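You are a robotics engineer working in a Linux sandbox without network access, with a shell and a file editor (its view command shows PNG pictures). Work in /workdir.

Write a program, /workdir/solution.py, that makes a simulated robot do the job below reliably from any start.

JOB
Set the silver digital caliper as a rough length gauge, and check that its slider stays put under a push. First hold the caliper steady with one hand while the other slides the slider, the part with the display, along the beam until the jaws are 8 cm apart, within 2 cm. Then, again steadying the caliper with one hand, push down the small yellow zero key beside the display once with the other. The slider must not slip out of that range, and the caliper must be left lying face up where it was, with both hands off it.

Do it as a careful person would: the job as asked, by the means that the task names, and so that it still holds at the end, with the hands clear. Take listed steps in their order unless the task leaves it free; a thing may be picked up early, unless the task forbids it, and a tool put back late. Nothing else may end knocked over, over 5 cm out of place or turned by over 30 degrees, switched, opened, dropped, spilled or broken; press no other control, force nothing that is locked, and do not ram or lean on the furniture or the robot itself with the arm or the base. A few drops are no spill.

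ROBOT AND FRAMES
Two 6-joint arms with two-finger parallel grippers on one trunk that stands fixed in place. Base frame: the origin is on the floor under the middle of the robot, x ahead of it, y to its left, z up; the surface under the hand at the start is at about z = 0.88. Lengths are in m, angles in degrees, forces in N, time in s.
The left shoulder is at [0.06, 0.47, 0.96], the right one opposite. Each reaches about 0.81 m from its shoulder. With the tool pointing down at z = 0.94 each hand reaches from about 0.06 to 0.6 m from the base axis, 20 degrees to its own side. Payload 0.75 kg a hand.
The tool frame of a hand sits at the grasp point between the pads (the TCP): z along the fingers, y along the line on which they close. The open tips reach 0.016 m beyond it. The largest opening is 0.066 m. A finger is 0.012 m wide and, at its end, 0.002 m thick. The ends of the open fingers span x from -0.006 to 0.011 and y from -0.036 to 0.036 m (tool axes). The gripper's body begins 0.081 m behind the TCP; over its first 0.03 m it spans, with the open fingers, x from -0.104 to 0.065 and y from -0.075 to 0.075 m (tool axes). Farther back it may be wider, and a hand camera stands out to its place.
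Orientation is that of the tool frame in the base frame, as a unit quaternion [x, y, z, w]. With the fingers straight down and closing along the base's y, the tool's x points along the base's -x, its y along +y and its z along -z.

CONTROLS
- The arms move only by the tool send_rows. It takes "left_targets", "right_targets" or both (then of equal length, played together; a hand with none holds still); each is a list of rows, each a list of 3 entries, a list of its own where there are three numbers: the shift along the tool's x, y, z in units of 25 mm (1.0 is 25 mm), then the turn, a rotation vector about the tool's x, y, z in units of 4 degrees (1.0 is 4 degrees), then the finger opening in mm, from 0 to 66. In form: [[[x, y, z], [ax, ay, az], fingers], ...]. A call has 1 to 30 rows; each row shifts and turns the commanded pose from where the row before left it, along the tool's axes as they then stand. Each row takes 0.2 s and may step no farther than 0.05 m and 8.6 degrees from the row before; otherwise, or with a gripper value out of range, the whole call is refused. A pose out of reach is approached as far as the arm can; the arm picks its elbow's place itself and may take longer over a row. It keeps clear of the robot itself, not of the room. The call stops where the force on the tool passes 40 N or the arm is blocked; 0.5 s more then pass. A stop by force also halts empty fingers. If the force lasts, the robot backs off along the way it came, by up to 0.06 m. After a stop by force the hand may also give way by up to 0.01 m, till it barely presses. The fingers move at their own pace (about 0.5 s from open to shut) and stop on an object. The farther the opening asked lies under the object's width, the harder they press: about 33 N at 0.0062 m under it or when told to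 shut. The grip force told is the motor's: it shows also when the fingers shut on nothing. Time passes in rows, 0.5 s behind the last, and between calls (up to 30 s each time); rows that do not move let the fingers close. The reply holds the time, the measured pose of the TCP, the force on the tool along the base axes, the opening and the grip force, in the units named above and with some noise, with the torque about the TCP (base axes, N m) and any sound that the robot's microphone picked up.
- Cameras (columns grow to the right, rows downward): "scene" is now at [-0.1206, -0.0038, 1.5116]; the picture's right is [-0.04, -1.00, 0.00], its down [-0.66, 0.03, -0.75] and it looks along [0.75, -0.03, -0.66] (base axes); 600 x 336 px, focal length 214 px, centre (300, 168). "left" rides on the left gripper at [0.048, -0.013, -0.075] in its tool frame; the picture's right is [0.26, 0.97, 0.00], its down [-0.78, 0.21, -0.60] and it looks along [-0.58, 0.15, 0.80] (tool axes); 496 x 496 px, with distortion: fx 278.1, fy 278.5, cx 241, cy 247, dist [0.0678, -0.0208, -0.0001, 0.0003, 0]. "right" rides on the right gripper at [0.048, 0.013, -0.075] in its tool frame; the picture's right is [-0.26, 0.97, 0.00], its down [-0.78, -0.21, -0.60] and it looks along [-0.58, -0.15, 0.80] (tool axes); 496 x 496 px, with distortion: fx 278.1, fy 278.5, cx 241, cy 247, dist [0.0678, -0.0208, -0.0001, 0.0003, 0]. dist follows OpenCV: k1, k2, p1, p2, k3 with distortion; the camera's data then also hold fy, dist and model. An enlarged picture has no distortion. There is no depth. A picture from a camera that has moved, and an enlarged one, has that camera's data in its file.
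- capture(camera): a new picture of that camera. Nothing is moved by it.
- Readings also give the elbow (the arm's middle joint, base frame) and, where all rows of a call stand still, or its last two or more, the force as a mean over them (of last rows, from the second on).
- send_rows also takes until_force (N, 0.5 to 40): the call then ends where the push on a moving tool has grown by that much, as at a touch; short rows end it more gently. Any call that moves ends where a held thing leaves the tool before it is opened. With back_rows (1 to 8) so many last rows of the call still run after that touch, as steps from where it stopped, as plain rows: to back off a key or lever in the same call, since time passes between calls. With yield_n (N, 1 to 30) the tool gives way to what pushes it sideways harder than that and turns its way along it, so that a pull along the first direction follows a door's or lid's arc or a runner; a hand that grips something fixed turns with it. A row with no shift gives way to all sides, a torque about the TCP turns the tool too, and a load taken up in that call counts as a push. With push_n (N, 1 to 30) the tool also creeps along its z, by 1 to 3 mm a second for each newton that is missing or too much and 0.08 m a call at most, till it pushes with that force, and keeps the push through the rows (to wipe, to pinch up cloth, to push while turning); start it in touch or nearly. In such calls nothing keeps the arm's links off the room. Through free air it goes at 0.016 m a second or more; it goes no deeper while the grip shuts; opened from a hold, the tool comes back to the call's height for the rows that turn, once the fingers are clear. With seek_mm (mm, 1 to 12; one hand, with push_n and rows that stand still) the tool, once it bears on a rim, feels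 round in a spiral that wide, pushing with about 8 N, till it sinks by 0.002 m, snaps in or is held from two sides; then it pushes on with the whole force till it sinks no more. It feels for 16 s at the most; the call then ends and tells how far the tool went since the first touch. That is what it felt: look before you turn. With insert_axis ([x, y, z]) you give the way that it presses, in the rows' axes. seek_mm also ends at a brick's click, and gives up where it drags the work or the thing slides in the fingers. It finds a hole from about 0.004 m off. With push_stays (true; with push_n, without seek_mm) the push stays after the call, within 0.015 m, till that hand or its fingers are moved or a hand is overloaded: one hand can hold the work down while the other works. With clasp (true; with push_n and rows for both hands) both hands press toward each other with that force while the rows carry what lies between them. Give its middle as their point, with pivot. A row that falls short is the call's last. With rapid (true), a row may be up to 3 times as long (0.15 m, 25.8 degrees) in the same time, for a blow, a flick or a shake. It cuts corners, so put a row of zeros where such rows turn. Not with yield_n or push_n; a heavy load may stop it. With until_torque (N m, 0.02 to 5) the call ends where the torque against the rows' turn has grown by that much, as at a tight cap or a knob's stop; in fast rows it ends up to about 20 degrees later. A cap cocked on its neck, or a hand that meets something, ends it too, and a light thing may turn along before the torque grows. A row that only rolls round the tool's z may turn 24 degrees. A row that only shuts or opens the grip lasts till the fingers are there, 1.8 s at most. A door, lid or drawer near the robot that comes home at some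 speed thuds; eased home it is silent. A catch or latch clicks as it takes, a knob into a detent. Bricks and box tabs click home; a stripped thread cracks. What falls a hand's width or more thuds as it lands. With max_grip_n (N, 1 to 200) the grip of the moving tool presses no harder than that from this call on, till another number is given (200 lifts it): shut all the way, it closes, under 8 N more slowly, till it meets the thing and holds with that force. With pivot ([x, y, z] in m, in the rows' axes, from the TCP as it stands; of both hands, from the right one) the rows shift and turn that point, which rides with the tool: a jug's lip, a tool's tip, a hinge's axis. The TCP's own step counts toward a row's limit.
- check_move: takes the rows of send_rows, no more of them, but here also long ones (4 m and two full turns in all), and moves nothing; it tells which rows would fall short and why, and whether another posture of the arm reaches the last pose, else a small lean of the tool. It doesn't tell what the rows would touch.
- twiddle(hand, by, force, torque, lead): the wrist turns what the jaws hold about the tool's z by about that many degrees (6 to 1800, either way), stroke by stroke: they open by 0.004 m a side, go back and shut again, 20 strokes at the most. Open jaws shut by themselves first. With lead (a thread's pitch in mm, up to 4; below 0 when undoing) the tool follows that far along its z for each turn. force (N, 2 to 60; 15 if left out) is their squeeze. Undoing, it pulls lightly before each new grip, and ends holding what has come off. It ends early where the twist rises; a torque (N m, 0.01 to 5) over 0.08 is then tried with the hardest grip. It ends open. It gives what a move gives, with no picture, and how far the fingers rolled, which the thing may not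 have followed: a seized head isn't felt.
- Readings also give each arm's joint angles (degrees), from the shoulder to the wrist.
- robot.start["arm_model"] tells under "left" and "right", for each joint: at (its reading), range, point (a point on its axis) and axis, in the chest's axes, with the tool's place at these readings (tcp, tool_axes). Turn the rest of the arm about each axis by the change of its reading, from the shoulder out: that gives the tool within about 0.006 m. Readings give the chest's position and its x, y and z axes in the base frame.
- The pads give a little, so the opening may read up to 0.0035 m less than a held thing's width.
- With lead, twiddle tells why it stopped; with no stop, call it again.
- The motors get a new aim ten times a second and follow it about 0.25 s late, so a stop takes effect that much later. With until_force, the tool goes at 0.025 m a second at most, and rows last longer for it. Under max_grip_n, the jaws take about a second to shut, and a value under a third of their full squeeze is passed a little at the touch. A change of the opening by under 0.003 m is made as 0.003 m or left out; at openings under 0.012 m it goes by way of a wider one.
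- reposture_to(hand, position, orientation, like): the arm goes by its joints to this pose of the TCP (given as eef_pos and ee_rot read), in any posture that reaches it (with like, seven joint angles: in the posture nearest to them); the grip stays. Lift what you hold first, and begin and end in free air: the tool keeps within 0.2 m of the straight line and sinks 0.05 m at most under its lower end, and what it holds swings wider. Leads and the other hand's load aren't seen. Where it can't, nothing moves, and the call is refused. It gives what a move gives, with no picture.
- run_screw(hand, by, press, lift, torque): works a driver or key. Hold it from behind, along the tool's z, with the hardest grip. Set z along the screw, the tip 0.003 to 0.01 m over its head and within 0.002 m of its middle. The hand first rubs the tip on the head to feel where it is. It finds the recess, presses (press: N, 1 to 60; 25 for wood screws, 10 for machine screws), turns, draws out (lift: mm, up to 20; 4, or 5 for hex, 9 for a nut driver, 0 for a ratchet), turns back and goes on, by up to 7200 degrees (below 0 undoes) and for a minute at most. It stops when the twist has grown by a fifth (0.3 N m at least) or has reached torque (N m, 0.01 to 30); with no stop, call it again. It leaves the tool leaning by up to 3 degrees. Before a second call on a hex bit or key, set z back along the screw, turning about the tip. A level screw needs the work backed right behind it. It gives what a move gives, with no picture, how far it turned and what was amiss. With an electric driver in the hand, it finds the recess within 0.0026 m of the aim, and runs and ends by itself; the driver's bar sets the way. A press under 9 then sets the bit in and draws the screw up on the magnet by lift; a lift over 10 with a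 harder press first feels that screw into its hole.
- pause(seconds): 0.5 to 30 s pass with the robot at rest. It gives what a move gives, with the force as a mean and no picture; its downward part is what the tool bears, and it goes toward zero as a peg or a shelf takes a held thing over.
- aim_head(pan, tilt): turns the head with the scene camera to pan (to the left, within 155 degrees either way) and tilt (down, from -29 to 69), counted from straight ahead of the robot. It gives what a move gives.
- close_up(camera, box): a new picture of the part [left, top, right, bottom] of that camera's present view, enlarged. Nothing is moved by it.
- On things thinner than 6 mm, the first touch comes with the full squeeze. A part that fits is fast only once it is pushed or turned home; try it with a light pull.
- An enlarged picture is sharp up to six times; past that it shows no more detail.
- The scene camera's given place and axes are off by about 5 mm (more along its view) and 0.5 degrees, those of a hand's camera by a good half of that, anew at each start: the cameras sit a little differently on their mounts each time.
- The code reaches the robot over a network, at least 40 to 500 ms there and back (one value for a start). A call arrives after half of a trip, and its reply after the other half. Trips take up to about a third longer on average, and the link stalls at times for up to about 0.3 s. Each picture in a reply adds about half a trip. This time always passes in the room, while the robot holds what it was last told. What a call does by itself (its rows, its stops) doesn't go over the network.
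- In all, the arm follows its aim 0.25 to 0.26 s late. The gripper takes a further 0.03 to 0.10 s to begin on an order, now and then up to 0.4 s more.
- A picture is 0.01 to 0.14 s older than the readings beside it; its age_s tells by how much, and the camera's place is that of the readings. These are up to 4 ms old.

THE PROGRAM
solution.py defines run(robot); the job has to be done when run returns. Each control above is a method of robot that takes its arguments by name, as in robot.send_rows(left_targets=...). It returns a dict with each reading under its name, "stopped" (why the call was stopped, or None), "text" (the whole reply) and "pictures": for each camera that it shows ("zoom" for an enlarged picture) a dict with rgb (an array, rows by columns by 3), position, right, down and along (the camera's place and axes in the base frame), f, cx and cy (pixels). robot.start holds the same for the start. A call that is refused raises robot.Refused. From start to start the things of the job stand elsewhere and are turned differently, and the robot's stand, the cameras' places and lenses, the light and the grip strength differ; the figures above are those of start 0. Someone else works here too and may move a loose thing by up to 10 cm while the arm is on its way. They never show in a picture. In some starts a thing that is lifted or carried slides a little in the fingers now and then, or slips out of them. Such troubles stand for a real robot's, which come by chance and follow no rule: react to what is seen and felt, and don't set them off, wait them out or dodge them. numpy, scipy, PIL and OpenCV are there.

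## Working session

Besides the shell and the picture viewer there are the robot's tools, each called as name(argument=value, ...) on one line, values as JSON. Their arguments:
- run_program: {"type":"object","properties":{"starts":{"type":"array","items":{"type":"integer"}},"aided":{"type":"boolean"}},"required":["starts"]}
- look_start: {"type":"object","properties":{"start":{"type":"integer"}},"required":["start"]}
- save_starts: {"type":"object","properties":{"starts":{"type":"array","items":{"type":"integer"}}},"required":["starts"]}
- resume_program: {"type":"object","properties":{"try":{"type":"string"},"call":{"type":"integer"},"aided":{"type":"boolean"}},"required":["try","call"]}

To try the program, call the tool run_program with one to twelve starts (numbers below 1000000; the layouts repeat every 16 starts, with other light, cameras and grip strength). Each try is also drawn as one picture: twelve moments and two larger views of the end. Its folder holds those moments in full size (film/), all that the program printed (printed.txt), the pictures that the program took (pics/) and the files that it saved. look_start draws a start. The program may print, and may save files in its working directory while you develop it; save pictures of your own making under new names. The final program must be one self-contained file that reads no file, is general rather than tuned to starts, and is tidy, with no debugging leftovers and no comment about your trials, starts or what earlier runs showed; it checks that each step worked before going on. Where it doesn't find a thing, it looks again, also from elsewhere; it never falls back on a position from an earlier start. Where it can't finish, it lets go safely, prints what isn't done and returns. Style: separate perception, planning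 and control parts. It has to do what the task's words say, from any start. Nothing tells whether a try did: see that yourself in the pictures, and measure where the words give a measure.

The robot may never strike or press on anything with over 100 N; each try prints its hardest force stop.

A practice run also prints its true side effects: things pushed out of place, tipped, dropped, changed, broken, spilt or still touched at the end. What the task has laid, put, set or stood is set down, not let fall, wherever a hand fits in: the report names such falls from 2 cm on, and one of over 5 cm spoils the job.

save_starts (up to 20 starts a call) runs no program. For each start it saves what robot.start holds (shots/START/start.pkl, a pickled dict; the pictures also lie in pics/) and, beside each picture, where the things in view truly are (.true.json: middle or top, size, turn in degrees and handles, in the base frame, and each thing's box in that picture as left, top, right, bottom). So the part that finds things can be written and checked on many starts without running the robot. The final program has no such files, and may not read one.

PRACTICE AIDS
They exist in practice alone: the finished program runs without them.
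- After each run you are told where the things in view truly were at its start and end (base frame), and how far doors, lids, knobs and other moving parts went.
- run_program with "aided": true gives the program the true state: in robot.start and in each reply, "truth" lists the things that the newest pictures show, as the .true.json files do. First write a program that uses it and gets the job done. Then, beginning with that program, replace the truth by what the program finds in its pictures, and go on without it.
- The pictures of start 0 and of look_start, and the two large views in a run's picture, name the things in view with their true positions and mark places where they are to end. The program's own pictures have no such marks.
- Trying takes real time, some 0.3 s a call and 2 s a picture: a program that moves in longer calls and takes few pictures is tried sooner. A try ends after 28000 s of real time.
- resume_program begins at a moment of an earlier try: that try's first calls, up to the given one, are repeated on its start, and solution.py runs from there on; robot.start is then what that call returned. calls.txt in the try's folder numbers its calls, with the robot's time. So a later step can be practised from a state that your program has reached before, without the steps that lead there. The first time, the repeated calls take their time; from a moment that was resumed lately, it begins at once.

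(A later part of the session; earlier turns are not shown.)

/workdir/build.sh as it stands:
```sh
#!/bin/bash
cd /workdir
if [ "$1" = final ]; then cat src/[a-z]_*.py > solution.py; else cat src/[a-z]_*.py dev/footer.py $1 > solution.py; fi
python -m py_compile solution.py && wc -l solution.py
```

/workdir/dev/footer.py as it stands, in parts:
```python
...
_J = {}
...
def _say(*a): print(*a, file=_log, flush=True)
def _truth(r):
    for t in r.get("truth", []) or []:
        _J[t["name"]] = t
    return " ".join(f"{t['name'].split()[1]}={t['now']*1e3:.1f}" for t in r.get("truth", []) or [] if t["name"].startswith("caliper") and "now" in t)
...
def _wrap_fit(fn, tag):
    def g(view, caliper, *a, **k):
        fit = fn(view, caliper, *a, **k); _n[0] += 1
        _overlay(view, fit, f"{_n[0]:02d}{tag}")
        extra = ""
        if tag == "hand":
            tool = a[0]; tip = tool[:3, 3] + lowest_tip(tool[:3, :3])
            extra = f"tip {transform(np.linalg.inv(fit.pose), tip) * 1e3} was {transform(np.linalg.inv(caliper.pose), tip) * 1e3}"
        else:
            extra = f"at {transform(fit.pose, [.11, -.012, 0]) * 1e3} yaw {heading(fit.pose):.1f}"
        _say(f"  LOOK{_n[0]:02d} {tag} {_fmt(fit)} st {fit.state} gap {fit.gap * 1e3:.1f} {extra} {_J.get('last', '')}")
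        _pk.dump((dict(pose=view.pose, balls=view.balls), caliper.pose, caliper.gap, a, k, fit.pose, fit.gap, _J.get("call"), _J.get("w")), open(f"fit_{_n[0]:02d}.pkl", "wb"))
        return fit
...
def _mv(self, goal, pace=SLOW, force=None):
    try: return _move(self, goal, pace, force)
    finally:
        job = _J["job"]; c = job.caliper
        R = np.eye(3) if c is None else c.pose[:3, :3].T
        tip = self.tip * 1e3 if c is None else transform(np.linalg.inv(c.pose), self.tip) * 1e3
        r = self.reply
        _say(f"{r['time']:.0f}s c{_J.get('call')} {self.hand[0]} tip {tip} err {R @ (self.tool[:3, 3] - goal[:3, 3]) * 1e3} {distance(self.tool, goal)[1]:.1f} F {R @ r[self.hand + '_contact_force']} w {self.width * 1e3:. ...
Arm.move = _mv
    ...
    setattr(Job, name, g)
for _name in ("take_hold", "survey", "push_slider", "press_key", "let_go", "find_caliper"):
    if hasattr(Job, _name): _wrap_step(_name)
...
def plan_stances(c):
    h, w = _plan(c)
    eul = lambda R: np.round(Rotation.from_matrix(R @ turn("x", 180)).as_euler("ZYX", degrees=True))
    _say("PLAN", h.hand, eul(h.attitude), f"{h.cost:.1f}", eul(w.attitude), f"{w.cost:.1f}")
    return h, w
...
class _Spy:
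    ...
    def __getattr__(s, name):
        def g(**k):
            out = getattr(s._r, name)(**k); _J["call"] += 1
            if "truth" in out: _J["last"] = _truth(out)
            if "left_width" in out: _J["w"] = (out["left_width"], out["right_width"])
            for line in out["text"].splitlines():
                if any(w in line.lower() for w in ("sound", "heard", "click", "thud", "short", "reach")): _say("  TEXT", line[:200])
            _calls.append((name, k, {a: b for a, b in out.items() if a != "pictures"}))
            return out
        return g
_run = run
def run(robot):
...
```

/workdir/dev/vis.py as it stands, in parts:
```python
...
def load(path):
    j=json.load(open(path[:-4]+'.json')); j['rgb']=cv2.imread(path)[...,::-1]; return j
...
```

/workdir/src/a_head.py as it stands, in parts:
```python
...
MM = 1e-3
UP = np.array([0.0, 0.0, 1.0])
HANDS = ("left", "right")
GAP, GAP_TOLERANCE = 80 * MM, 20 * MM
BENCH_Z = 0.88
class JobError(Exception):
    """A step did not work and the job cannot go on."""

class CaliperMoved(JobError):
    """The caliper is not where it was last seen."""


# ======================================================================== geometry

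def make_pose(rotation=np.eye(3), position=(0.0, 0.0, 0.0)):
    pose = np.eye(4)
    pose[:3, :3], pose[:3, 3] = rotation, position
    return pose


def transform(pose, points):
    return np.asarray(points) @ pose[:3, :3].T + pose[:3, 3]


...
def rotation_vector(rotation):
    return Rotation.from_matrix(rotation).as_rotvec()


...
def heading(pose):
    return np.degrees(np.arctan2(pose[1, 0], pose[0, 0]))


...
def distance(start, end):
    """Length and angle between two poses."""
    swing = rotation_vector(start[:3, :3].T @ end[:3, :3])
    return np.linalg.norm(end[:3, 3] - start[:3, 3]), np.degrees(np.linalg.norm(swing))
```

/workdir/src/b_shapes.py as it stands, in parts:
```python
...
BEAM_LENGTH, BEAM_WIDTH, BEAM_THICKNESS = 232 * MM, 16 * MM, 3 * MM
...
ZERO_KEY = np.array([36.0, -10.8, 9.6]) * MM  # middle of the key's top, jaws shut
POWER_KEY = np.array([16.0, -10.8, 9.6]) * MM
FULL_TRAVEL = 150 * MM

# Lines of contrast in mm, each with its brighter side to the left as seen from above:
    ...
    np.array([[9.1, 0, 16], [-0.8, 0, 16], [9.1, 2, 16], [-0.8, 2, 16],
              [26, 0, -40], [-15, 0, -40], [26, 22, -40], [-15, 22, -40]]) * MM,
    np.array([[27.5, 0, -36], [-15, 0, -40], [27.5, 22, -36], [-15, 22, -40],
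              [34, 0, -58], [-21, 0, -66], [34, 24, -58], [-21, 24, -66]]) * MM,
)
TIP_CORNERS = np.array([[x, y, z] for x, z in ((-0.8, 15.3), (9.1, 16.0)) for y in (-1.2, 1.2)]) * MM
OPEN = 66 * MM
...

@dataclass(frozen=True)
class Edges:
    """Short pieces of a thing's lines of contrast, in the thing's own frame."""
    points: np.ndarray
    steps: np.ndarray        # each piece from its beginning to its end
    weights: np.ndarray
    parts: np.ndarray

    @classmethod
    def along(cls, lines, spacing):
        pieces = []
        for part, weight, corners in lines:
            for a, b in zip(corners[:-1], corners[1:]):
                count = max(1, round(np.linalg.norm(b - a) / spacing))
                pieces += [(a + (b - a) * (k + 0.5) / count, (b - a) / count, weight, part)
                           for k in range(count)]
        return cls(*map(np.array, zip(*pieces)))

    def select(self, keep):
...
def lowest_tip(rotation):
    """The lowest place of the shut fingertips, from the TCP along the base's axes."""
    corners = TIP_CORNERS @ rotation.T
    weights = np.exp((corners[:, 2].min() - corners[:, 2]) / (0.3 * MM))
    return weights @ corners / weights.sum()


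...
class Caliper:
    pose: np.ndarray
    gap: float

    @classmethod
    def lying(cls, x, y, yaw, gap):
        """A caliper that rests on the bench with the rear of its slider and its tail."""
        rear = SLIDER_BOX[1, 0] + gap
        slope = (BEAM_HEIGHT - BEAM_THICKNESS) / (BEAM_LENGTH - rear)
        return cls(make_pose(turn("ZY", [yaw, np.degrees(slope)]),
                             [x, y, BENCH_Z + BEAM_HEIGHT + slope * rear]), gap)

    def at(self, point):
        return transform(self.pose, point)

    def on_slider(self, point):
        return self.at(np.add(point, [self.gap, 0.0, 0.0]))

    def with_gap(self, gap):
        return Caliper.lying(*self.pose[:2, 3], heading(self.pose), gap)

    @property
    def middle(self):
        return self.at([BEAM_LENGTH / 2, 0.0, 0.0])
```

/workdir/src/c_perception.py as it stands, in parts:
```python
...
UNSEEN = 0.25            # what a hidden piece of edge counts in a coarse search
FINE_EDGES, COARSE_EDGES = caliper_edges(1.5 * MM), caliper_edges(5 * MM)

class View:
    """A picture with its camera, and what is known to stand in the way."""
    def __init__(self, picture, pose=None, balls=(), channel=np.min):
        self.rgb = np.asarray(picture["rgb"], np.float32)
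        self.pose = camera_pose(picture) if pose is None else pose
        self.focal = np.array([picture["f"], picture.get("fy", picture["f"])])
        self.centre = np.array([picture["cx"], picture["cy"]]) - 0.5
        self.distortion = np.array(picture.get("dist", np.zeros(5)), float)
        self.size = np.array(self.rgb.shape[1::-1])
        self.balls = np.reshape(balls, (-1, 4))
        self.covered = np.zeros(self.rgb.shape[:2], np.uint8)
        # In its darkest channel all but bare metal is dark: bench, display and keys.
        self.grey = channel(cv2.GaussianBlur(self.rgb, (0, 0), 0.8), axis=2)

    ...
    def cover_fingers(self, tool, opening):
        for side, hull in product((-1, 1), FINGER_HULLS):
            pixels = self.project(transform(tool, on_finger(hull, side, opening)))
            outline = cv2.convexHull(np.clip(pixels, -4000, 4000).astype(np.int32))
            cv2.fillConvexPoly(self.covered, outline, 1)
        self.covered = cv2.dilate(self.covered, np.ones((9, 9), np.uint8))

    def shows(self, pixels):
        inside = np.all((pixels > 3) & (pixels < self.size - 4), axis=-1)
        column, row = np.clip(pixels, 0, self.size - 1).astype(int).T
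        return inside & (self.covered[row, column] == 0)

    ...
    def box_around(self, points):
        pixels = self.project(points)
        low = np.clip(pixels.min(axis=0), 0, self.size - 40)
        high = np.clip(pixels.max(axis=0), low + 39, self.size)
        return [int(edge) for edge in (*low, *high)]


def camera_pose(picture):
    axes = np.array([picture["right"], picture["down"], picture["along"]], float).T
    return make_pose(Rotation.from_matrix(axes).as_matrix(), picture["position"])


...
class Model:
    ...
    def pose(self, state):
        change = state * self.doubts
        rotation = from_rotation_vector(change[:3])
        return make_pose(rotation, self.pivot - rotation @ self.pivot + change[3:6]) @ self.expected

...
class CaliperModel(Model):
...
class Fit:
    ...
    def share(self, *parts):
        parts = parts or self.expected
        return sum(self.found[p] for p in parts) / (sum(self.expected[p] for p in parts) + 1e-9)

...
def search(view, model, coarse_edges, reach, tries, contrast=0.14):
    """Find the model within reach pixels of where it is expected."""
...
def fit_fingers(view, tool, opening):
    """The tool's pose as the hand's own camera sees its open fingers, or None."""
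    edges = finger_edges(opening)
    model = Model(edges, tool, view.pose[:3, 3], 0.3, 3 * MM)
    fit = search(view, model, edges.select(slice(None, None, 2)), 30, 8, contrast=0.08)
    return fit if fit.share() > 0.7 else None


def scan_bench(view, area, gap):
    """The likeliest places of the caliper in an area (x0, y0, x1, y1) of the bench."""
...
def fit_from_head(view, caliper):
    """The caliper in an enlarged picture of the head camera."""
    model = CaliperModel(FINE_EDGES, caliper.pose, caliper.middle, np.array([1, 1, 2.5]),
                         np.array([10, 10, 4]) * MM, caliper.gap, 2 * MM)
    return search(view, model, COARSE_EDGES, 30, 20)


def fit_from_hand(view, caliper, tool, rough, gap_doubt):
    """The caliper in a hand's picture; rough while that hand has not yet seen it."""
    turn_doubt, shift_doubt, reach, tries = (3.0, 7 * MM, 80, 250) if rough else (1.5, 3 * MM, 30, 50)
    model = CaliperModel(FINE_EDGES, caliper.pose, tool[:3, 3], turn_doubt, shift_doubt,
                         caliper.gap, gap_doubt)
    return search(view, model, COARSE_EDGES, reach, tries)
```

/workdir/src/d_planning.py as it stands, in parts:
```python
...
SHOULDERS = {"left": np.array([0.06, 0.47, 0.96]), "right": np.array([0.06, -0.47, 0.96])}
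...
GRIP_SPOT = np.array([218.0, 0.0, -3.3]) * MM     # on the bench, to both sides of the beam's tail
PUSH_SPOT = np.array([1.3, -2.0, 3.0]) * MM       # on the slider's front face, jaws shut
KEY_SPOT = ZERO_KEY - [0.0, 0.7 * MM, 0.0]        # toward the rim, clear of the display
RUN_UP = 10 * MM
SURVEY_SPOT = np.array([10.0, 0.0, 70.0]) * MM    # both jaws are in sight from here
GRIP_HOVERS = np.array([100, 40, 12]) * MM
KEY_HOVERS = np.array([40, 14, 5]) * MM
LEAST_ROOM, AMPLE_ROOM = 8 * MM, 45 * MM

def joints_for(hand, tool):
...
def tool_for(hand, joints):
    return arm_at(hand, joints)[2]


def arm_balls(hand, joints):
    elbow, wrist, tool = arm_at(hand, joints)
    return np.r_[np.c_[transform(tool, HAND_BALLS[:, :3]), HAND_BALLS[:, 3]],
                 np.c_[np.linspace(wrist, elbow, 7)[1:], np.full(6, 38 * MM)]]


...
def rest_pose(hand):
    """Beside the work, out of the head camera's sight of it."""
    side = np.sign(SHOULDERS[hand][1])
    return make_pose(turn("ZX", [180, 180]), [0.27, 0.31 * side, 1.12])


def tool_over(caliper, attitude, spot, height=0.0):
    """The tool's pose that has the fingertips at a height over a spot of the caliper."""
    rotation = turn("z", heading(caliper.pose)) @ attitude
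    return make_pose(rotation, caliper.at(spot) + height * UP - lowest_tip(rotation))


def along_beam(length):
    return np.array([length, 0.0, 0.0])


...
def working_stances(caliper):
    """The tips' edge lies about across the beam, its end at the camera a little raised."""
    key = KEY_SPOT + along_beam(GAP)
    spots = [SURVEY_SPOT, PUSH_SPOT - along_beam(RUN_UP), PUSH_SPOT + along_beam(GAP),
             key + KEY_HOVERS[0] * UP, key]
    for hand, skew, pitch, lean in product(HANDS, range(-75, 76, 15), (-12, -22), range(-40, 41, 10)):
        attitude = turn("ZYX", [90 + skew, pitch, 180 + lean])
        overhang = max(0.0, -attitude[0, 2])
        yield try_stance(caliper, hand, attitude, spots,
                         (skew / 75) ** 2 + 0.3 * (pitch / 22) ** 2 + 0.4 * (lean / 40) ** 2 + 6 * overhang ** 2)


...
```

View /workdir/start0/pics/000_scene.png

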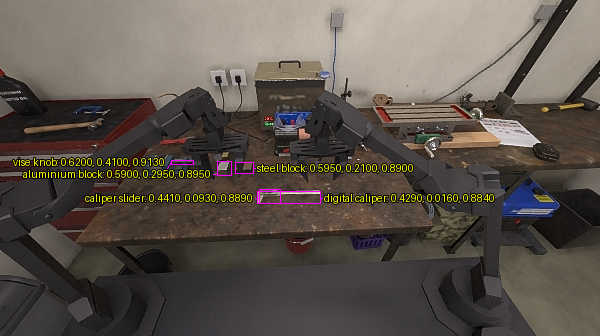

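```bash
cd /workdir && cp -r src dev/src_ctx2 && python - <<'E'
import re
def sub(path, old, new):
    s=open(path).read(); assert s.count(old)==1,(path,old,s.count(old)); open(path,'w').write(s.replace(old,new))
sub('src/b_shapes.py','''POWER_KEY = np.array([16.0, -10.8, 9.6]) * MM
FULL_TRAVEL = 150 * MM
''','')
sub('src/b_shapes.py','''[26, 0, -40], [-15, 0, -40], [26, 22, -40], [-15, 22, -40]]) * MM,
    np.array([[27.5, 0, -36], [-15, 0, -40], [27.5, 22, -36], [-15, 22, -40],
              [34, 0, -58], [-21, 0, -66], [34, 24, -58], [-21, 24, -66]]) * MM,''','''[26, 0, -40], [-15, 0, -40], [26, 28, -40], [-15, 28, -40]]) * MM,
    np.array([[27.5, 0, -36], [-15, 0, -40], [27.5, 28, -36], [-15, 28, -40],
              [34, 0, -58], [-21, 0, -66], [34, 30, -58], [-21, 30, -66]]) * MM,''')
sub('src/b_shapes.py','''    def on_slider(self, point):
        return self.at(np.add(point, [self.gap, 0.0, 0.0]))
''','''    def spot_of(self, point):
        return transform(np.linalg.inv(self.pose), point)
''')
sub('src/c_perception.py','''        self.balls = np.reshape(balls, (-1, 4))
''','''        self.balls = np.reshape(balls, (-1, 4)) + [0.0, 0.0, 0.0, SIGHT_MARGIN]
''')
sub('src/c_perception.py','''FINE_EDGES, COARSE''','''SIGHT_MARGIN = 18 * MM   # edges this near an arm's outline are not trusted
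FINE_EDGES, COARSE''')
sub('src/d_planning.py','PUSH_SPOT = np.array([1.3, -2.0, 3.0]) * MM ','PUSH_SPOT = np.array([1.3, -2.0, 2.0]) * MM ')
sub('src/d_planning.py','''GRIP_HOVERS = np.array([100, 40, 12]) * MM
KEY_HOVERS = np.array([40, 14, 5]) * MM
''','''GRIP_HOVERS = np.array([100, 40, 12]) * MM
WORK_HOVERS = np.array([40, 14]) * MM
''')
sub('src/d_planning.py','''@dataclass(frozen=True)
class Stance''','''def push_spot(attitude):
    """Where the lowest place of the fingertips is when their foremost one meets the slider."""
    return PUSH_SPOT - along_beam(np.max(TIP_CORNERS @ attitude[0]) - lowest_tip(attitude)[0])


@dataclass(frozen=True)
class Stance''')
sub('src/d_planning.py','key + KEY_HOVERS[0] * UP','key + WORK_HOVERS[0] * UP')
E
cat > src/e_control.py <<'E'

# ========================================================================= control

ROW_SHIFT, ROW_TURN, ROWS_A_CALL = 25 * MM, 4.0, 30
FAST, SLOW, GENTLE = 22 * MM, 6 * MM, 3 * MM       # the mean way of a row
# How far friction keeps each joint from its aim after it has risen, and after it has fallen.
FIRST_LAGS = np.array([[-0.2, -0.55, -0.45, -0.2, -0.15, -0.3], [0.2, 1.65, 0.45, 0.2, 0.5, 0.3]])
READING_NOISE = np.array([0.06, 0.1, 0.2, 0.4, 0.3, 0.6])
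JOINT_STIFFNESS = np.array([165, 275, 400, 40, 40, np.inf])    # N m / rad


class Body:
    """The link to the robot, with its newest readings and a count of the clicks it has heard."""

    def __init__(self, robot):
        self.robot, self.readings, self.clicks = robot, robot.start, 0

    def call(self, control, **arguments):
        try:
            reply = getattr(self.robot, control)(**arguments)
        except self.robot.Refused as refusal:
            raise JobError(f"{control} was refused: {refusal}") from refusal
        self.clicks += str(reply.get("heard")).count("click")
        if "left_eef_pos" in reply:
            self.readings = reply
        return reply

    def picture(self, camera):
        return self.call("capture", camera=camera)["pictures"][camera]


def row_between(start, end, opening):
    step = np.linalg.inv(start) @ end
    return [(step[:3, 3] / ROW_SHIFT).tolist(),
            (np.degrees(rotation_vector(step[:3, :3])) / ROW_TURN).tolist(), float(opening / MM)]


class Arm:
    """One soft arm.  Its poses are those that its camera has confirmed, not the bare readings."""

    def __init__(self, body, hand):
        self.body, self.hand = body, hand
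        self.aim, self.opening = self.reading, OPEN
        self.lags = FIRST_LAGS.copy()
        self.twist, self.shift = np.eye(3), np.zeros(3)
        self.mount = np.linalg.inv(self.reading) @ camera_pose(body.readings["pictures"][hand])

    @property
    def reading(self):
        readings = self.body.readings
        return make_pose(Rotation.from_quat(readings[f"{self.hand}_ee_rot"]).as_matrix(),
                         readings[f"{self.hand}_eef_pos"])

    @property
    def joints(self):
        return joints_for(self.hand, self.reading)

    @property
    def width(self):
        return max(0.0, self.body.readings[f"{self.hand}_width"])

    @property
    def tool(self):
        return self.corrected(self.reading)

    @property
    def tip(self):
        return self.tool[:3, 3] + lowest_tip(self.tool[:3, :3])

    @property
    def balls(self):
        return arm_balls(self.hand, self.joints)

    def corrected(self, reading):
        return make_pose(self.twist @ reading[:3, :3], reading[:3, 3] + self.shift)

    def correct(self, tool):
        """Take in where the tool has been seen to be."""
        reading = self.reading
        self.twist, self.shift = tool[:3, :3] @ reading[:3, :3].T, tool[:3, 3] - reading[:3, 3]

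    def play(self, aims):
        """Send the arm through the aims, a row for each."""
        for first in range(0, len(aims), ROWS_A_CALL):
            poses = [self.aim, *aims[first:first + ROWS_A_CALL]]
            rows = [row_between(a, b, self.opening) for a, b in zip(poses[:-1], poses[1:])]
            stopped = self.body.call("send_rows", **{f"{self.hand}_targets": rows})["stopped"]
            self.aim = self.reading if stopped else poses[-1]
            if stopped:
                raise JobError(f"the {self.hand} arm was stopped: {stopped}")

    def set_fingers(self, opening):
        self.opening = opening
        self.play([self.aim] * 4)

    def way(self, start, end, pace, eased=True):
        """Aims from one set of joint angles to another."""
        length, angle = distance(tool_for(self.hand, start), tool_for(self.hand, end))
        count = int(np.ceil(max(length / pace, angle / 4, np.abs(end - start).max() / 4, 1e-6)))
        shares = np.arange(1, count + 1) / count
        if eased:
            shares = (1 - np.cos(np.pi * shares)) / 2
        return [tool_for(self.hand, start + share * (end - start)) for share in shares]

    def wind_up(self, joints, force):
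        """How far past their places the joints must aim to press with a force."""
        here = tool_for(self.hand, joints)[:3, 3]
        levers = np.array([tool_for(self.hand, joints + 0.1 * unit)[:3, 3] - here for unit in np.eye(6)])
        return np.degrees(levers @ force / np.radians(0.1) / JOINT_STIFFNESS)

    def move(self, goal, pace=SLOW, force=None):
        """One move that aims past the goal by each joint's lag, and by a force if it ends in touch.

        A move into touch keeps its speed to the end, so that a key does not chatter.
        """
        start, aimed = self.joints, joints_for(self.hand, self.aim)
        end = joints_for(self.hand, make_pose(self.twist.T @ goal[:3, :3], goal[:3, 3] - self.shift))
        lag = np.clip(start - aimed, *self.lags)
        sure = np.clip(np.array([end - start, start - end]) / READING_NOISE, 0, 1)
        lag += np.sum(sure * (self.lags - lag), axis=0)
        last = end - lag + (0 if force is None else self.wind_up(end, force))
        aims = self.way(aimed, start - lag, FAST) + self.way(start - lag, last, pace, eased=force is None)
        self.play(aims + aims[-1:] * 2)
        if force is None:
            self.learn_lags(start, last)

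    def learn_lags(self, start, aimed):
        """A joint that has turned lags by its full friction; one that has not, by no more."""
        now = self.joints
        turned = np.array([now - start, start - now]) > 3 * READING_NOISE
        beyond = now - aimed - np.clip(now - aimed, *self.lags)
        change = np.where(turned.any(axis=0), turned * (now - aimed - self.lags), beyond)
        self.lags = np.sort(self.lags + 0.5 * np.clip(change, -0.5, 0.5), axis=0)

    def rise(self, height):
        """Lift the hand by the shoulder alone, which can be done from any posture."""
        lever = np.linalg.norm((self.reading[:3, 3] - SHOULDERS[self.hand])[:2])
        self.move(self.corrected(tool_for(self.hand, self.joints - np.degrees(height / lever) * np.eye(6)[1])))

    def rest(self):
        """Clear the bench and go to rest with open fingers."""
        missing = CLEAR_HEIGHT - (self.reading[2, 3] - BENCH_Z)
        if missing > 10 * MM:
            self.rise(missing)
        self.twist, self.shift, self.opening = np.eye(3), np.zeros(3), OPEN
        self.move(rest_pose(self.hand), FAST)

E
cat > src/f_job.py <<'E'

# ============================================================================= job

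WORK_AREA = (0.15, -0.4, 0.66, 0.4)
HEAD_VIEWS = ((0, 50), (25, 45), (-25, 45), (0, 62))      # pan and tilt
GRIP_OPENING = 36 * MM
BENCH_TOUCH, SLIDER_PUSH, KEY_PUSHES = 3.0, 2.0, (6.0, 8.0, 11.0)    # N
PUSH_STEP = 14 * MM
ATTEMPTS = 5


class Job:
    def __init__(self, robot):
        self.body = Body(robot)
        self.arms = {hand: Arm(self.body, hand) for hand in HANDS}
        self.caliper = self.holding = self.working = None
        self.key_pressed = False

    @property
    def holder(self):
        return self.arms[self.holding.hand]

    @property
    def worker(self):
        return self.arms[self.working.hand]

    # ---- looking

    def measure_camera(self, arm):
        """Find how a hand's camera sits, by the open fingers in its picture."""
        for picture in (self.body.robot.start["pictures"][arm.hand], self.body.picture(arm.hand)):
            view = View(picture, arm.mount, channel=np.max)
            fit = fit_fingers(view, np.eye(4), arm.width)
            if fit:
                arm.mount = np.linalg.inv(fit.pose) @ view.pose
                return
        raise JobError(f"the {arm.hand} camera does not show its fingers")

    def head_look(self, overview, guess):
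        """The caliper as the head camera sees it near a guess, or None."""
        corners = guess.at([[u, v, 0.0] for u in (-0.04, BEAM_LENGTH + 0.03) for v in (-0.07, 0.04)])
        reply = self.body.call("close_up", camera="scene", box=overview.box_around(corners))
        view = View(reply["pictures"]["zoom"], balls=np.concatenate([arm.balls for arm in self.arms.values()]))
        fit = fit_from_head(view, guess)
        if fit.share() > 0.7 and fit.shows("head", "slider"):
            return Caliper.lying(*fit.pose[:2, 3], heading(fit.pose), fit.gap)
        return None

    def find_caliper(self):
        last_gap = self.caliper.gap if self.caliper else 0.0
        for pan, tilt in HEAD_VIEWS:
            self.body.call("aim_head", pan=pan, tilt=tilt)
            overview = View(self.body.picture("scene"))
            for _, guess in scan_bench(overview, WORK_AREA, last_gap)[:2]:
                caliper = self.head_look(overview, guess)
                if caliper:
                    self.caliper = caliper
                    return
        raise JobError("no caliper is to be seen")

    def hand_view(self, arm):
        other = self.worker if arm is self.holder else self.holder
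        view = View(self.body.picture(arm.hand), arm.tool @ arm.mount, other.balls)
        view.cover_fingers(arm.tool, arm.width)
        return view

    def take_in(self, arm, fit):
        self.caliper = self.caliper.with_gap(fit.gap)
        arm.correct(self.caliper.pose @ np.linalg.inv(fit.pose) @ arm.tool)

    def hand_look(self, arm, doubts=(NEAR, ROUGH), gap_doubt=0.5 * MM):
        """Measure where a hand is against the caliper."""
        for doubt in doubts:
            fit = fit_from_hand(self.hand_view(arm), self.caliper, arm.tool, doubt, gap_doubt)
            if fit.share() > 0.65:
                return self.take_in(arm, fit)
        raise JobError(f"the {arm.hand} camera does not show the caliper where it was")

    def measure_gap(self, doubt=NEAR):
        """Look at both jaws from above with the working hand."""
        arm = self.worker
        arm.move(tool_over(self.caliper, self.working.attitude, SURVEY_SPOT), FAST)
        arm.set_fingers(OPEN)
        view = self.hand_view(arm)
        others = sorted(np.arange(0, 120, 10) * MM, key=lambda gap: abs(gap - self.caliper.gap))
        for gap in (self.caliper.gap, *others):
            fit = fit_from_hand(view, self.caliper.with_gap(gap), arm.tool, doubt, 4 * MM)
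            if fit.shows("head", "slider"):
                return self.take_in(arm, fit)
        raise JobError(f"the {arm.hand} camera does not show the caliper's jaws")

    def check_hold(self):
        if abs(self.holder.width - BEAM_WIDTH) > 4.5 * MM:
            raise JobError("the beam is not between the holding fingers")

    def check_gap(self):
        if abs(self.caliper.gap - GAP) > GAP_TOLERANCE:
            raise JobError(f"the jaws are {self.caliper.gap / MM:.0f} mm apart")

    # ---- the steps

    def take_hold(self):
        """Pinch the beam's tail, with the fingertips on the bench."""
        arm, attitude = self.holder, self.holding.attitude
        for height in GRIP_HOVERS:
            first = height == GRIP_HOVERS[0]
            arm.move(tool_over(self.caliper, attitude, GRIP_SPOT, height), FAST if first else SLOW)
            self.hand_look(arm, (ROUGH, ROUGH) if first else (NEAR, NEAR))
            arm.opening = GRIP_OPENING
        arm.move(tool_over(self.caliper, attitude, GRIP_SPOT), GENTLE, -BENCH_TOUCH * UP)
        self.hand_look(arm, (NEAR, NEAR))
        arm.set_fingers(0.0)
        self.check_hold()
        self.caliper = self.head_look(View(self.body.picture("scene")), self.caliper) or self.caliper

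    def hover_over(self, spot):
        """Bring the working hand's shut fingers down to just over a spot of the slider."""
        for height in WORK_HOVERS:
            goal = tool_over(self.caliper, self.working.attitude, spot + along_beam(self.caliper.gap), height)
            self.worker.move(goal)
            self.hand_look(self.worker)
            if self.worker.opening:
                self.worker.set_fingers(0.0)

    def push_slider(self):
        """Push the slider by its front face, as long as it follows the fingertips."""
        arm, attitude = self.worker, self.working.attitude
        spot, forward = push_spot(attitude), self.caliper.pose[:3, 0]
        self.hover_over(spot - along_beam(RUN_UP))
        arm.move(tool_over(self.caliper, attitude, spot + along_beam(self.caliper.gap - RUN_UP)))
        self.hand_look(arm)
        trim = np.zeros(3)
        steps = int(np.ceil((GAP - self.caliper.gap) / PUSH_STEP)) + 1
        for gap in np.linspace(self.caliper.gap + 3 * MM, GAP, steps):
            self.check_hold()
            wanted = spot + along_beam(gap)
            arm.move(tool_over(self.caliper.with_gap(gap), attitude, wanted + trim), force=SLIDER_PUSH * forward)
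            pushed = self.caliper.spot_of(arm.tip)[0] - spot[0]
            self.caliper = self.caliper.with_gap(max(self.caliper.gap, pushed))
            fit = fit_from_hand(self.hand_view(arm), self.caliper, arm.tool, NEAR, 3 * MM)
            if not fit.shows("slider"):
                break
            self.take_in(arm, fit)
            tip = self.caliper.spot_of(arm.tip)
            if tip[0] - spot[0] > self.caliper.gap + 6 * MM or wanted[0] - tip[0] > 12 * MM:
                break
            trim = np.clip(trim + 0.5 * (wanted - tip), -5 * MM, 5 * MM)
        arm.move(make_pose(position=-7 * MM * forward + 6 * MM * UP) @ arm.tool)
        arm.rise(30 * MM)

    def set_gap(self):
        self.measure_gap(ROUGH)
        for _ in range(3):
            if self.caliper.gap < GAP - GAP_TOLERANCE / 2:
                self.push_slider()
                self.measure_gap()
        self.check_gap()

    def press_key(self):
        """Press the zero key till it has clicked once."""
        arm = self.worker
        for force in KEY_PUSHES:
            self.hover_over(KEY_SPOT)
            self.check_hold()
            clicks = self.body.clicks
            key = KEY_SPOT + along_beam(self.caliper.gap)
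            try:
                arm.move(tool_over(self.caliper, self.working.attitude, key, -1 * MM), GENTLE, -force * UP)
                arm.rise(WORK_HOVERS[0])
            finally:
                self.key_pressed = self.body.clicks > clicks
            if self.key_pressed:
                return
        raise JobError("the zero key does not click")

    def let_go(self):
        """Take both hands off the caliper and to rest, the holding one last."""
        for arm in sorted(self.arms.values(), key=lambda arm: bool(self.holding) and arm is self.holder):
            for _ in range(3):
                try:
                    if self.holding and arm is self.holder and not arm.opening:
                        arm.set_fingers(GRIP_OPENING)
                    arm.rest()
                    break
                except JobError as error:
                    print(f"While letting go: {error}")

    def attempt(self):
        self.find_caliper()
        if not self.key_pressed:
            self.holding, self.working = plan_stances(self.caliper)
            self.take_hold()
            self.set_gap()
            self.press_key()
            self.measure_gap()
            self.check_gap()
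            self.let_go()
            self.find_caliper()
        self.check_gap()

    def do(self):
        self.let_go()
        for arm in self.arms.values():
            self.measure_camera(arm)
        for _ in range(ATTEMPTS):
            try:
                self.attempt()
                print(f"Done: the jaws are {self.caliper.gap / MM:.0f} mm apart after the press.")
                return
            except JobError as error:
                print(f"Interrupted: {error}.")
                self.let_go()
        print("Not done.")


def run(robot):
    Job(robot).do()
E
python - <<'E'
def sub(path, old, new):
    s=open(path).read(); assert s.count(old)==1,(path,old,s.count(old)); open(path,'w').write(s.replace(old,new))
p='/workdir/src/c_perception.py'
sub(p,'''def fit_from_hand(view, caliper, tool, rough, gap_doubt):
    """The caliper in a hand's picture; rough while that hand has not yet seen it."""
    turn_doubt, shift_doubt, reach, tries = (3.0, 7 * MM, 80, 250) if rough else (1.5, 3 * MM, 30, 50)
    model = CaliperModel(FINE_EDGES, caliper.pose, tool[:3, 3], turn_doubt, shift_doubt,
                         caliper.gap, gap_doubt)
    return search(view, model, COARSE_EDGES, reach, tries)
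''','''@dataclass(frozen=True)
class Doubt:
    """How far a hand may be off against the caliper, and the search that this calls for."""
    turn: float
    shift: float
    reach: int
    tries: int


ROUGH, NEAR = Doubt(3.0, 7 * MM, 80, 250), Doubt(1.5, 3 * MM, 30, 50)


def fit_from_hand(view, caliper, tool, doubt, gap_doubt):
    """The caliper in a hand's picture."""
    model = CaliperModel(FINE_EDGES, caliper.pose, tool[:3, 3], doubt.turn, doubt.shift,
                         caliper.gap, gap_doubt)
    return search(view, model, COARSE_EDGES, doubt.reach, doubt.tries)
''')
sub(p,'''    @property
    def merit(self):''','''    def shows(self, *parts):
        return all(self.found[part] > 20 and self.share(part) > 0.6 for part in parts)

    @property
    def merit(self):''')
sub('/workdir/src/d_planning.py','LEAST_ROOM, AMPLE','CLEAR_HEIGHT = 100 * MM\nLEAST_ROOM, AMPLE')
sub('/workdir/src/a_head.py','''

class CaliperMoved(JobError):
    """The caliper is not where it was last seen."""
''','')
f='/workdir/dev/footer.py'
sub(f,'r = self.reply\n','r = self.body.readings\n')
sub(f,'("take_hold", "survey", "push_slider", "press_key", "let_go", "find_caliper")','("take_hold", "measure_gap", "push_slider", "press_key", "let_go", "find_caliper")')
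sub(f,'''            if "truth" in out: _J["last"] = _truth(out)
''','''            if "truth" in out:
                _J["last"] = _truth(out)
                for t in out["truth"] or []:
                    p = t.get("middle") or t.get("top")
                    if p is None or "now" in t or t["name"].startswith("caliper"): continue
                    o = _J.setdefault("pos", {}).setdefault(t["name"], (p, t.get("turn")))
                    if np.linalg.norm(np.subtract(o[0], p)) > .004: _say("  MOVED", _J["call"], t["name"], o, p, t.get("turn")); _J["pos"][t["name"]] = (p, t.get("turn"))
''')
sub(f,'''        _pk.dump((dict''','''        _pk.dump((dict''')
E
python - <<'E'
import json,glob
print(json.load(open(glob.glob('/workdir/shots/0/pics/*scene*.true.json')[0])))
E
./build.sh
```

```text
{'time_s': 0.0, 'things': [{'name': 'digital caliper', 'centre': [0.429, 0.016, 0.884], 'size': [0.244, 0.072, 0.003], 'yaw': -91.0, 'tilt': 1, 'foot_top_z': [0.88, 0.888], 'box': [257, 191, 320, 203]}, {'name': 'caliper slider', 'centre': [0.441, 0.093, 0.889], 'handles': [[0.442, 0.07, 0.89]], 'moves': 'slides', 'axis': [-0.02, -1.0, -0.02], 'now': -0.0, 'shut_open': [0.0, 0.15], 'box': [259, 189, 280, 203]}, {'name': 'caliper power key', 'centre': [0.432, 0.11, 0.897], 'handles': [[0.432, 0.11, 0.898]], 'moves': 'slides', 'axis': [0.0, 0.02, -1.0], 'now': -0.0, 'shut_open': [0.0, 0.001]}, {'name': 'steel block', 'centre': [0.595, 0.21, 0.89], 'size': [0.07, 0.05, 0.02], 'yaw': -90.0, 'tilt': 0, 'foot_top_z': [0.88, 0.9], 'box': [235, 162, 253, 173]}, {'name': 'aluminium block', 'centre': [0.59, 0.295, 0.895], 'size': [0.04, 0.06, 0.03], 'yaw': -90.0, 'tilt': 0, 'foot_top_z': [0.88, 0.91], 'box': [217, 161, 231, 175]}, {'name': 'vise knob', 'centre': [0.62, 0.41, 0.913], 'handles':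 [[0.62, 0.388, 0.913]], 'moves': 'turns', 'axis': [0.0, 1.0, 0.0], 'pivot': [0.62, 0.526, 0.913], 'now': -0.0, 'shut_open': [0.0, 360.0], 'box': [171, 160, 193, 164]}]}
1115 solution.py
```

```bash
cd /workdir && sed -i 's/p = t.get("middle") or t.get("top")/p = t.get("centre")/; s/t.get("turn")/t.get("yaw")/g' dev/footer.py && ./build.sh
```

```text
1115 solution.py
```

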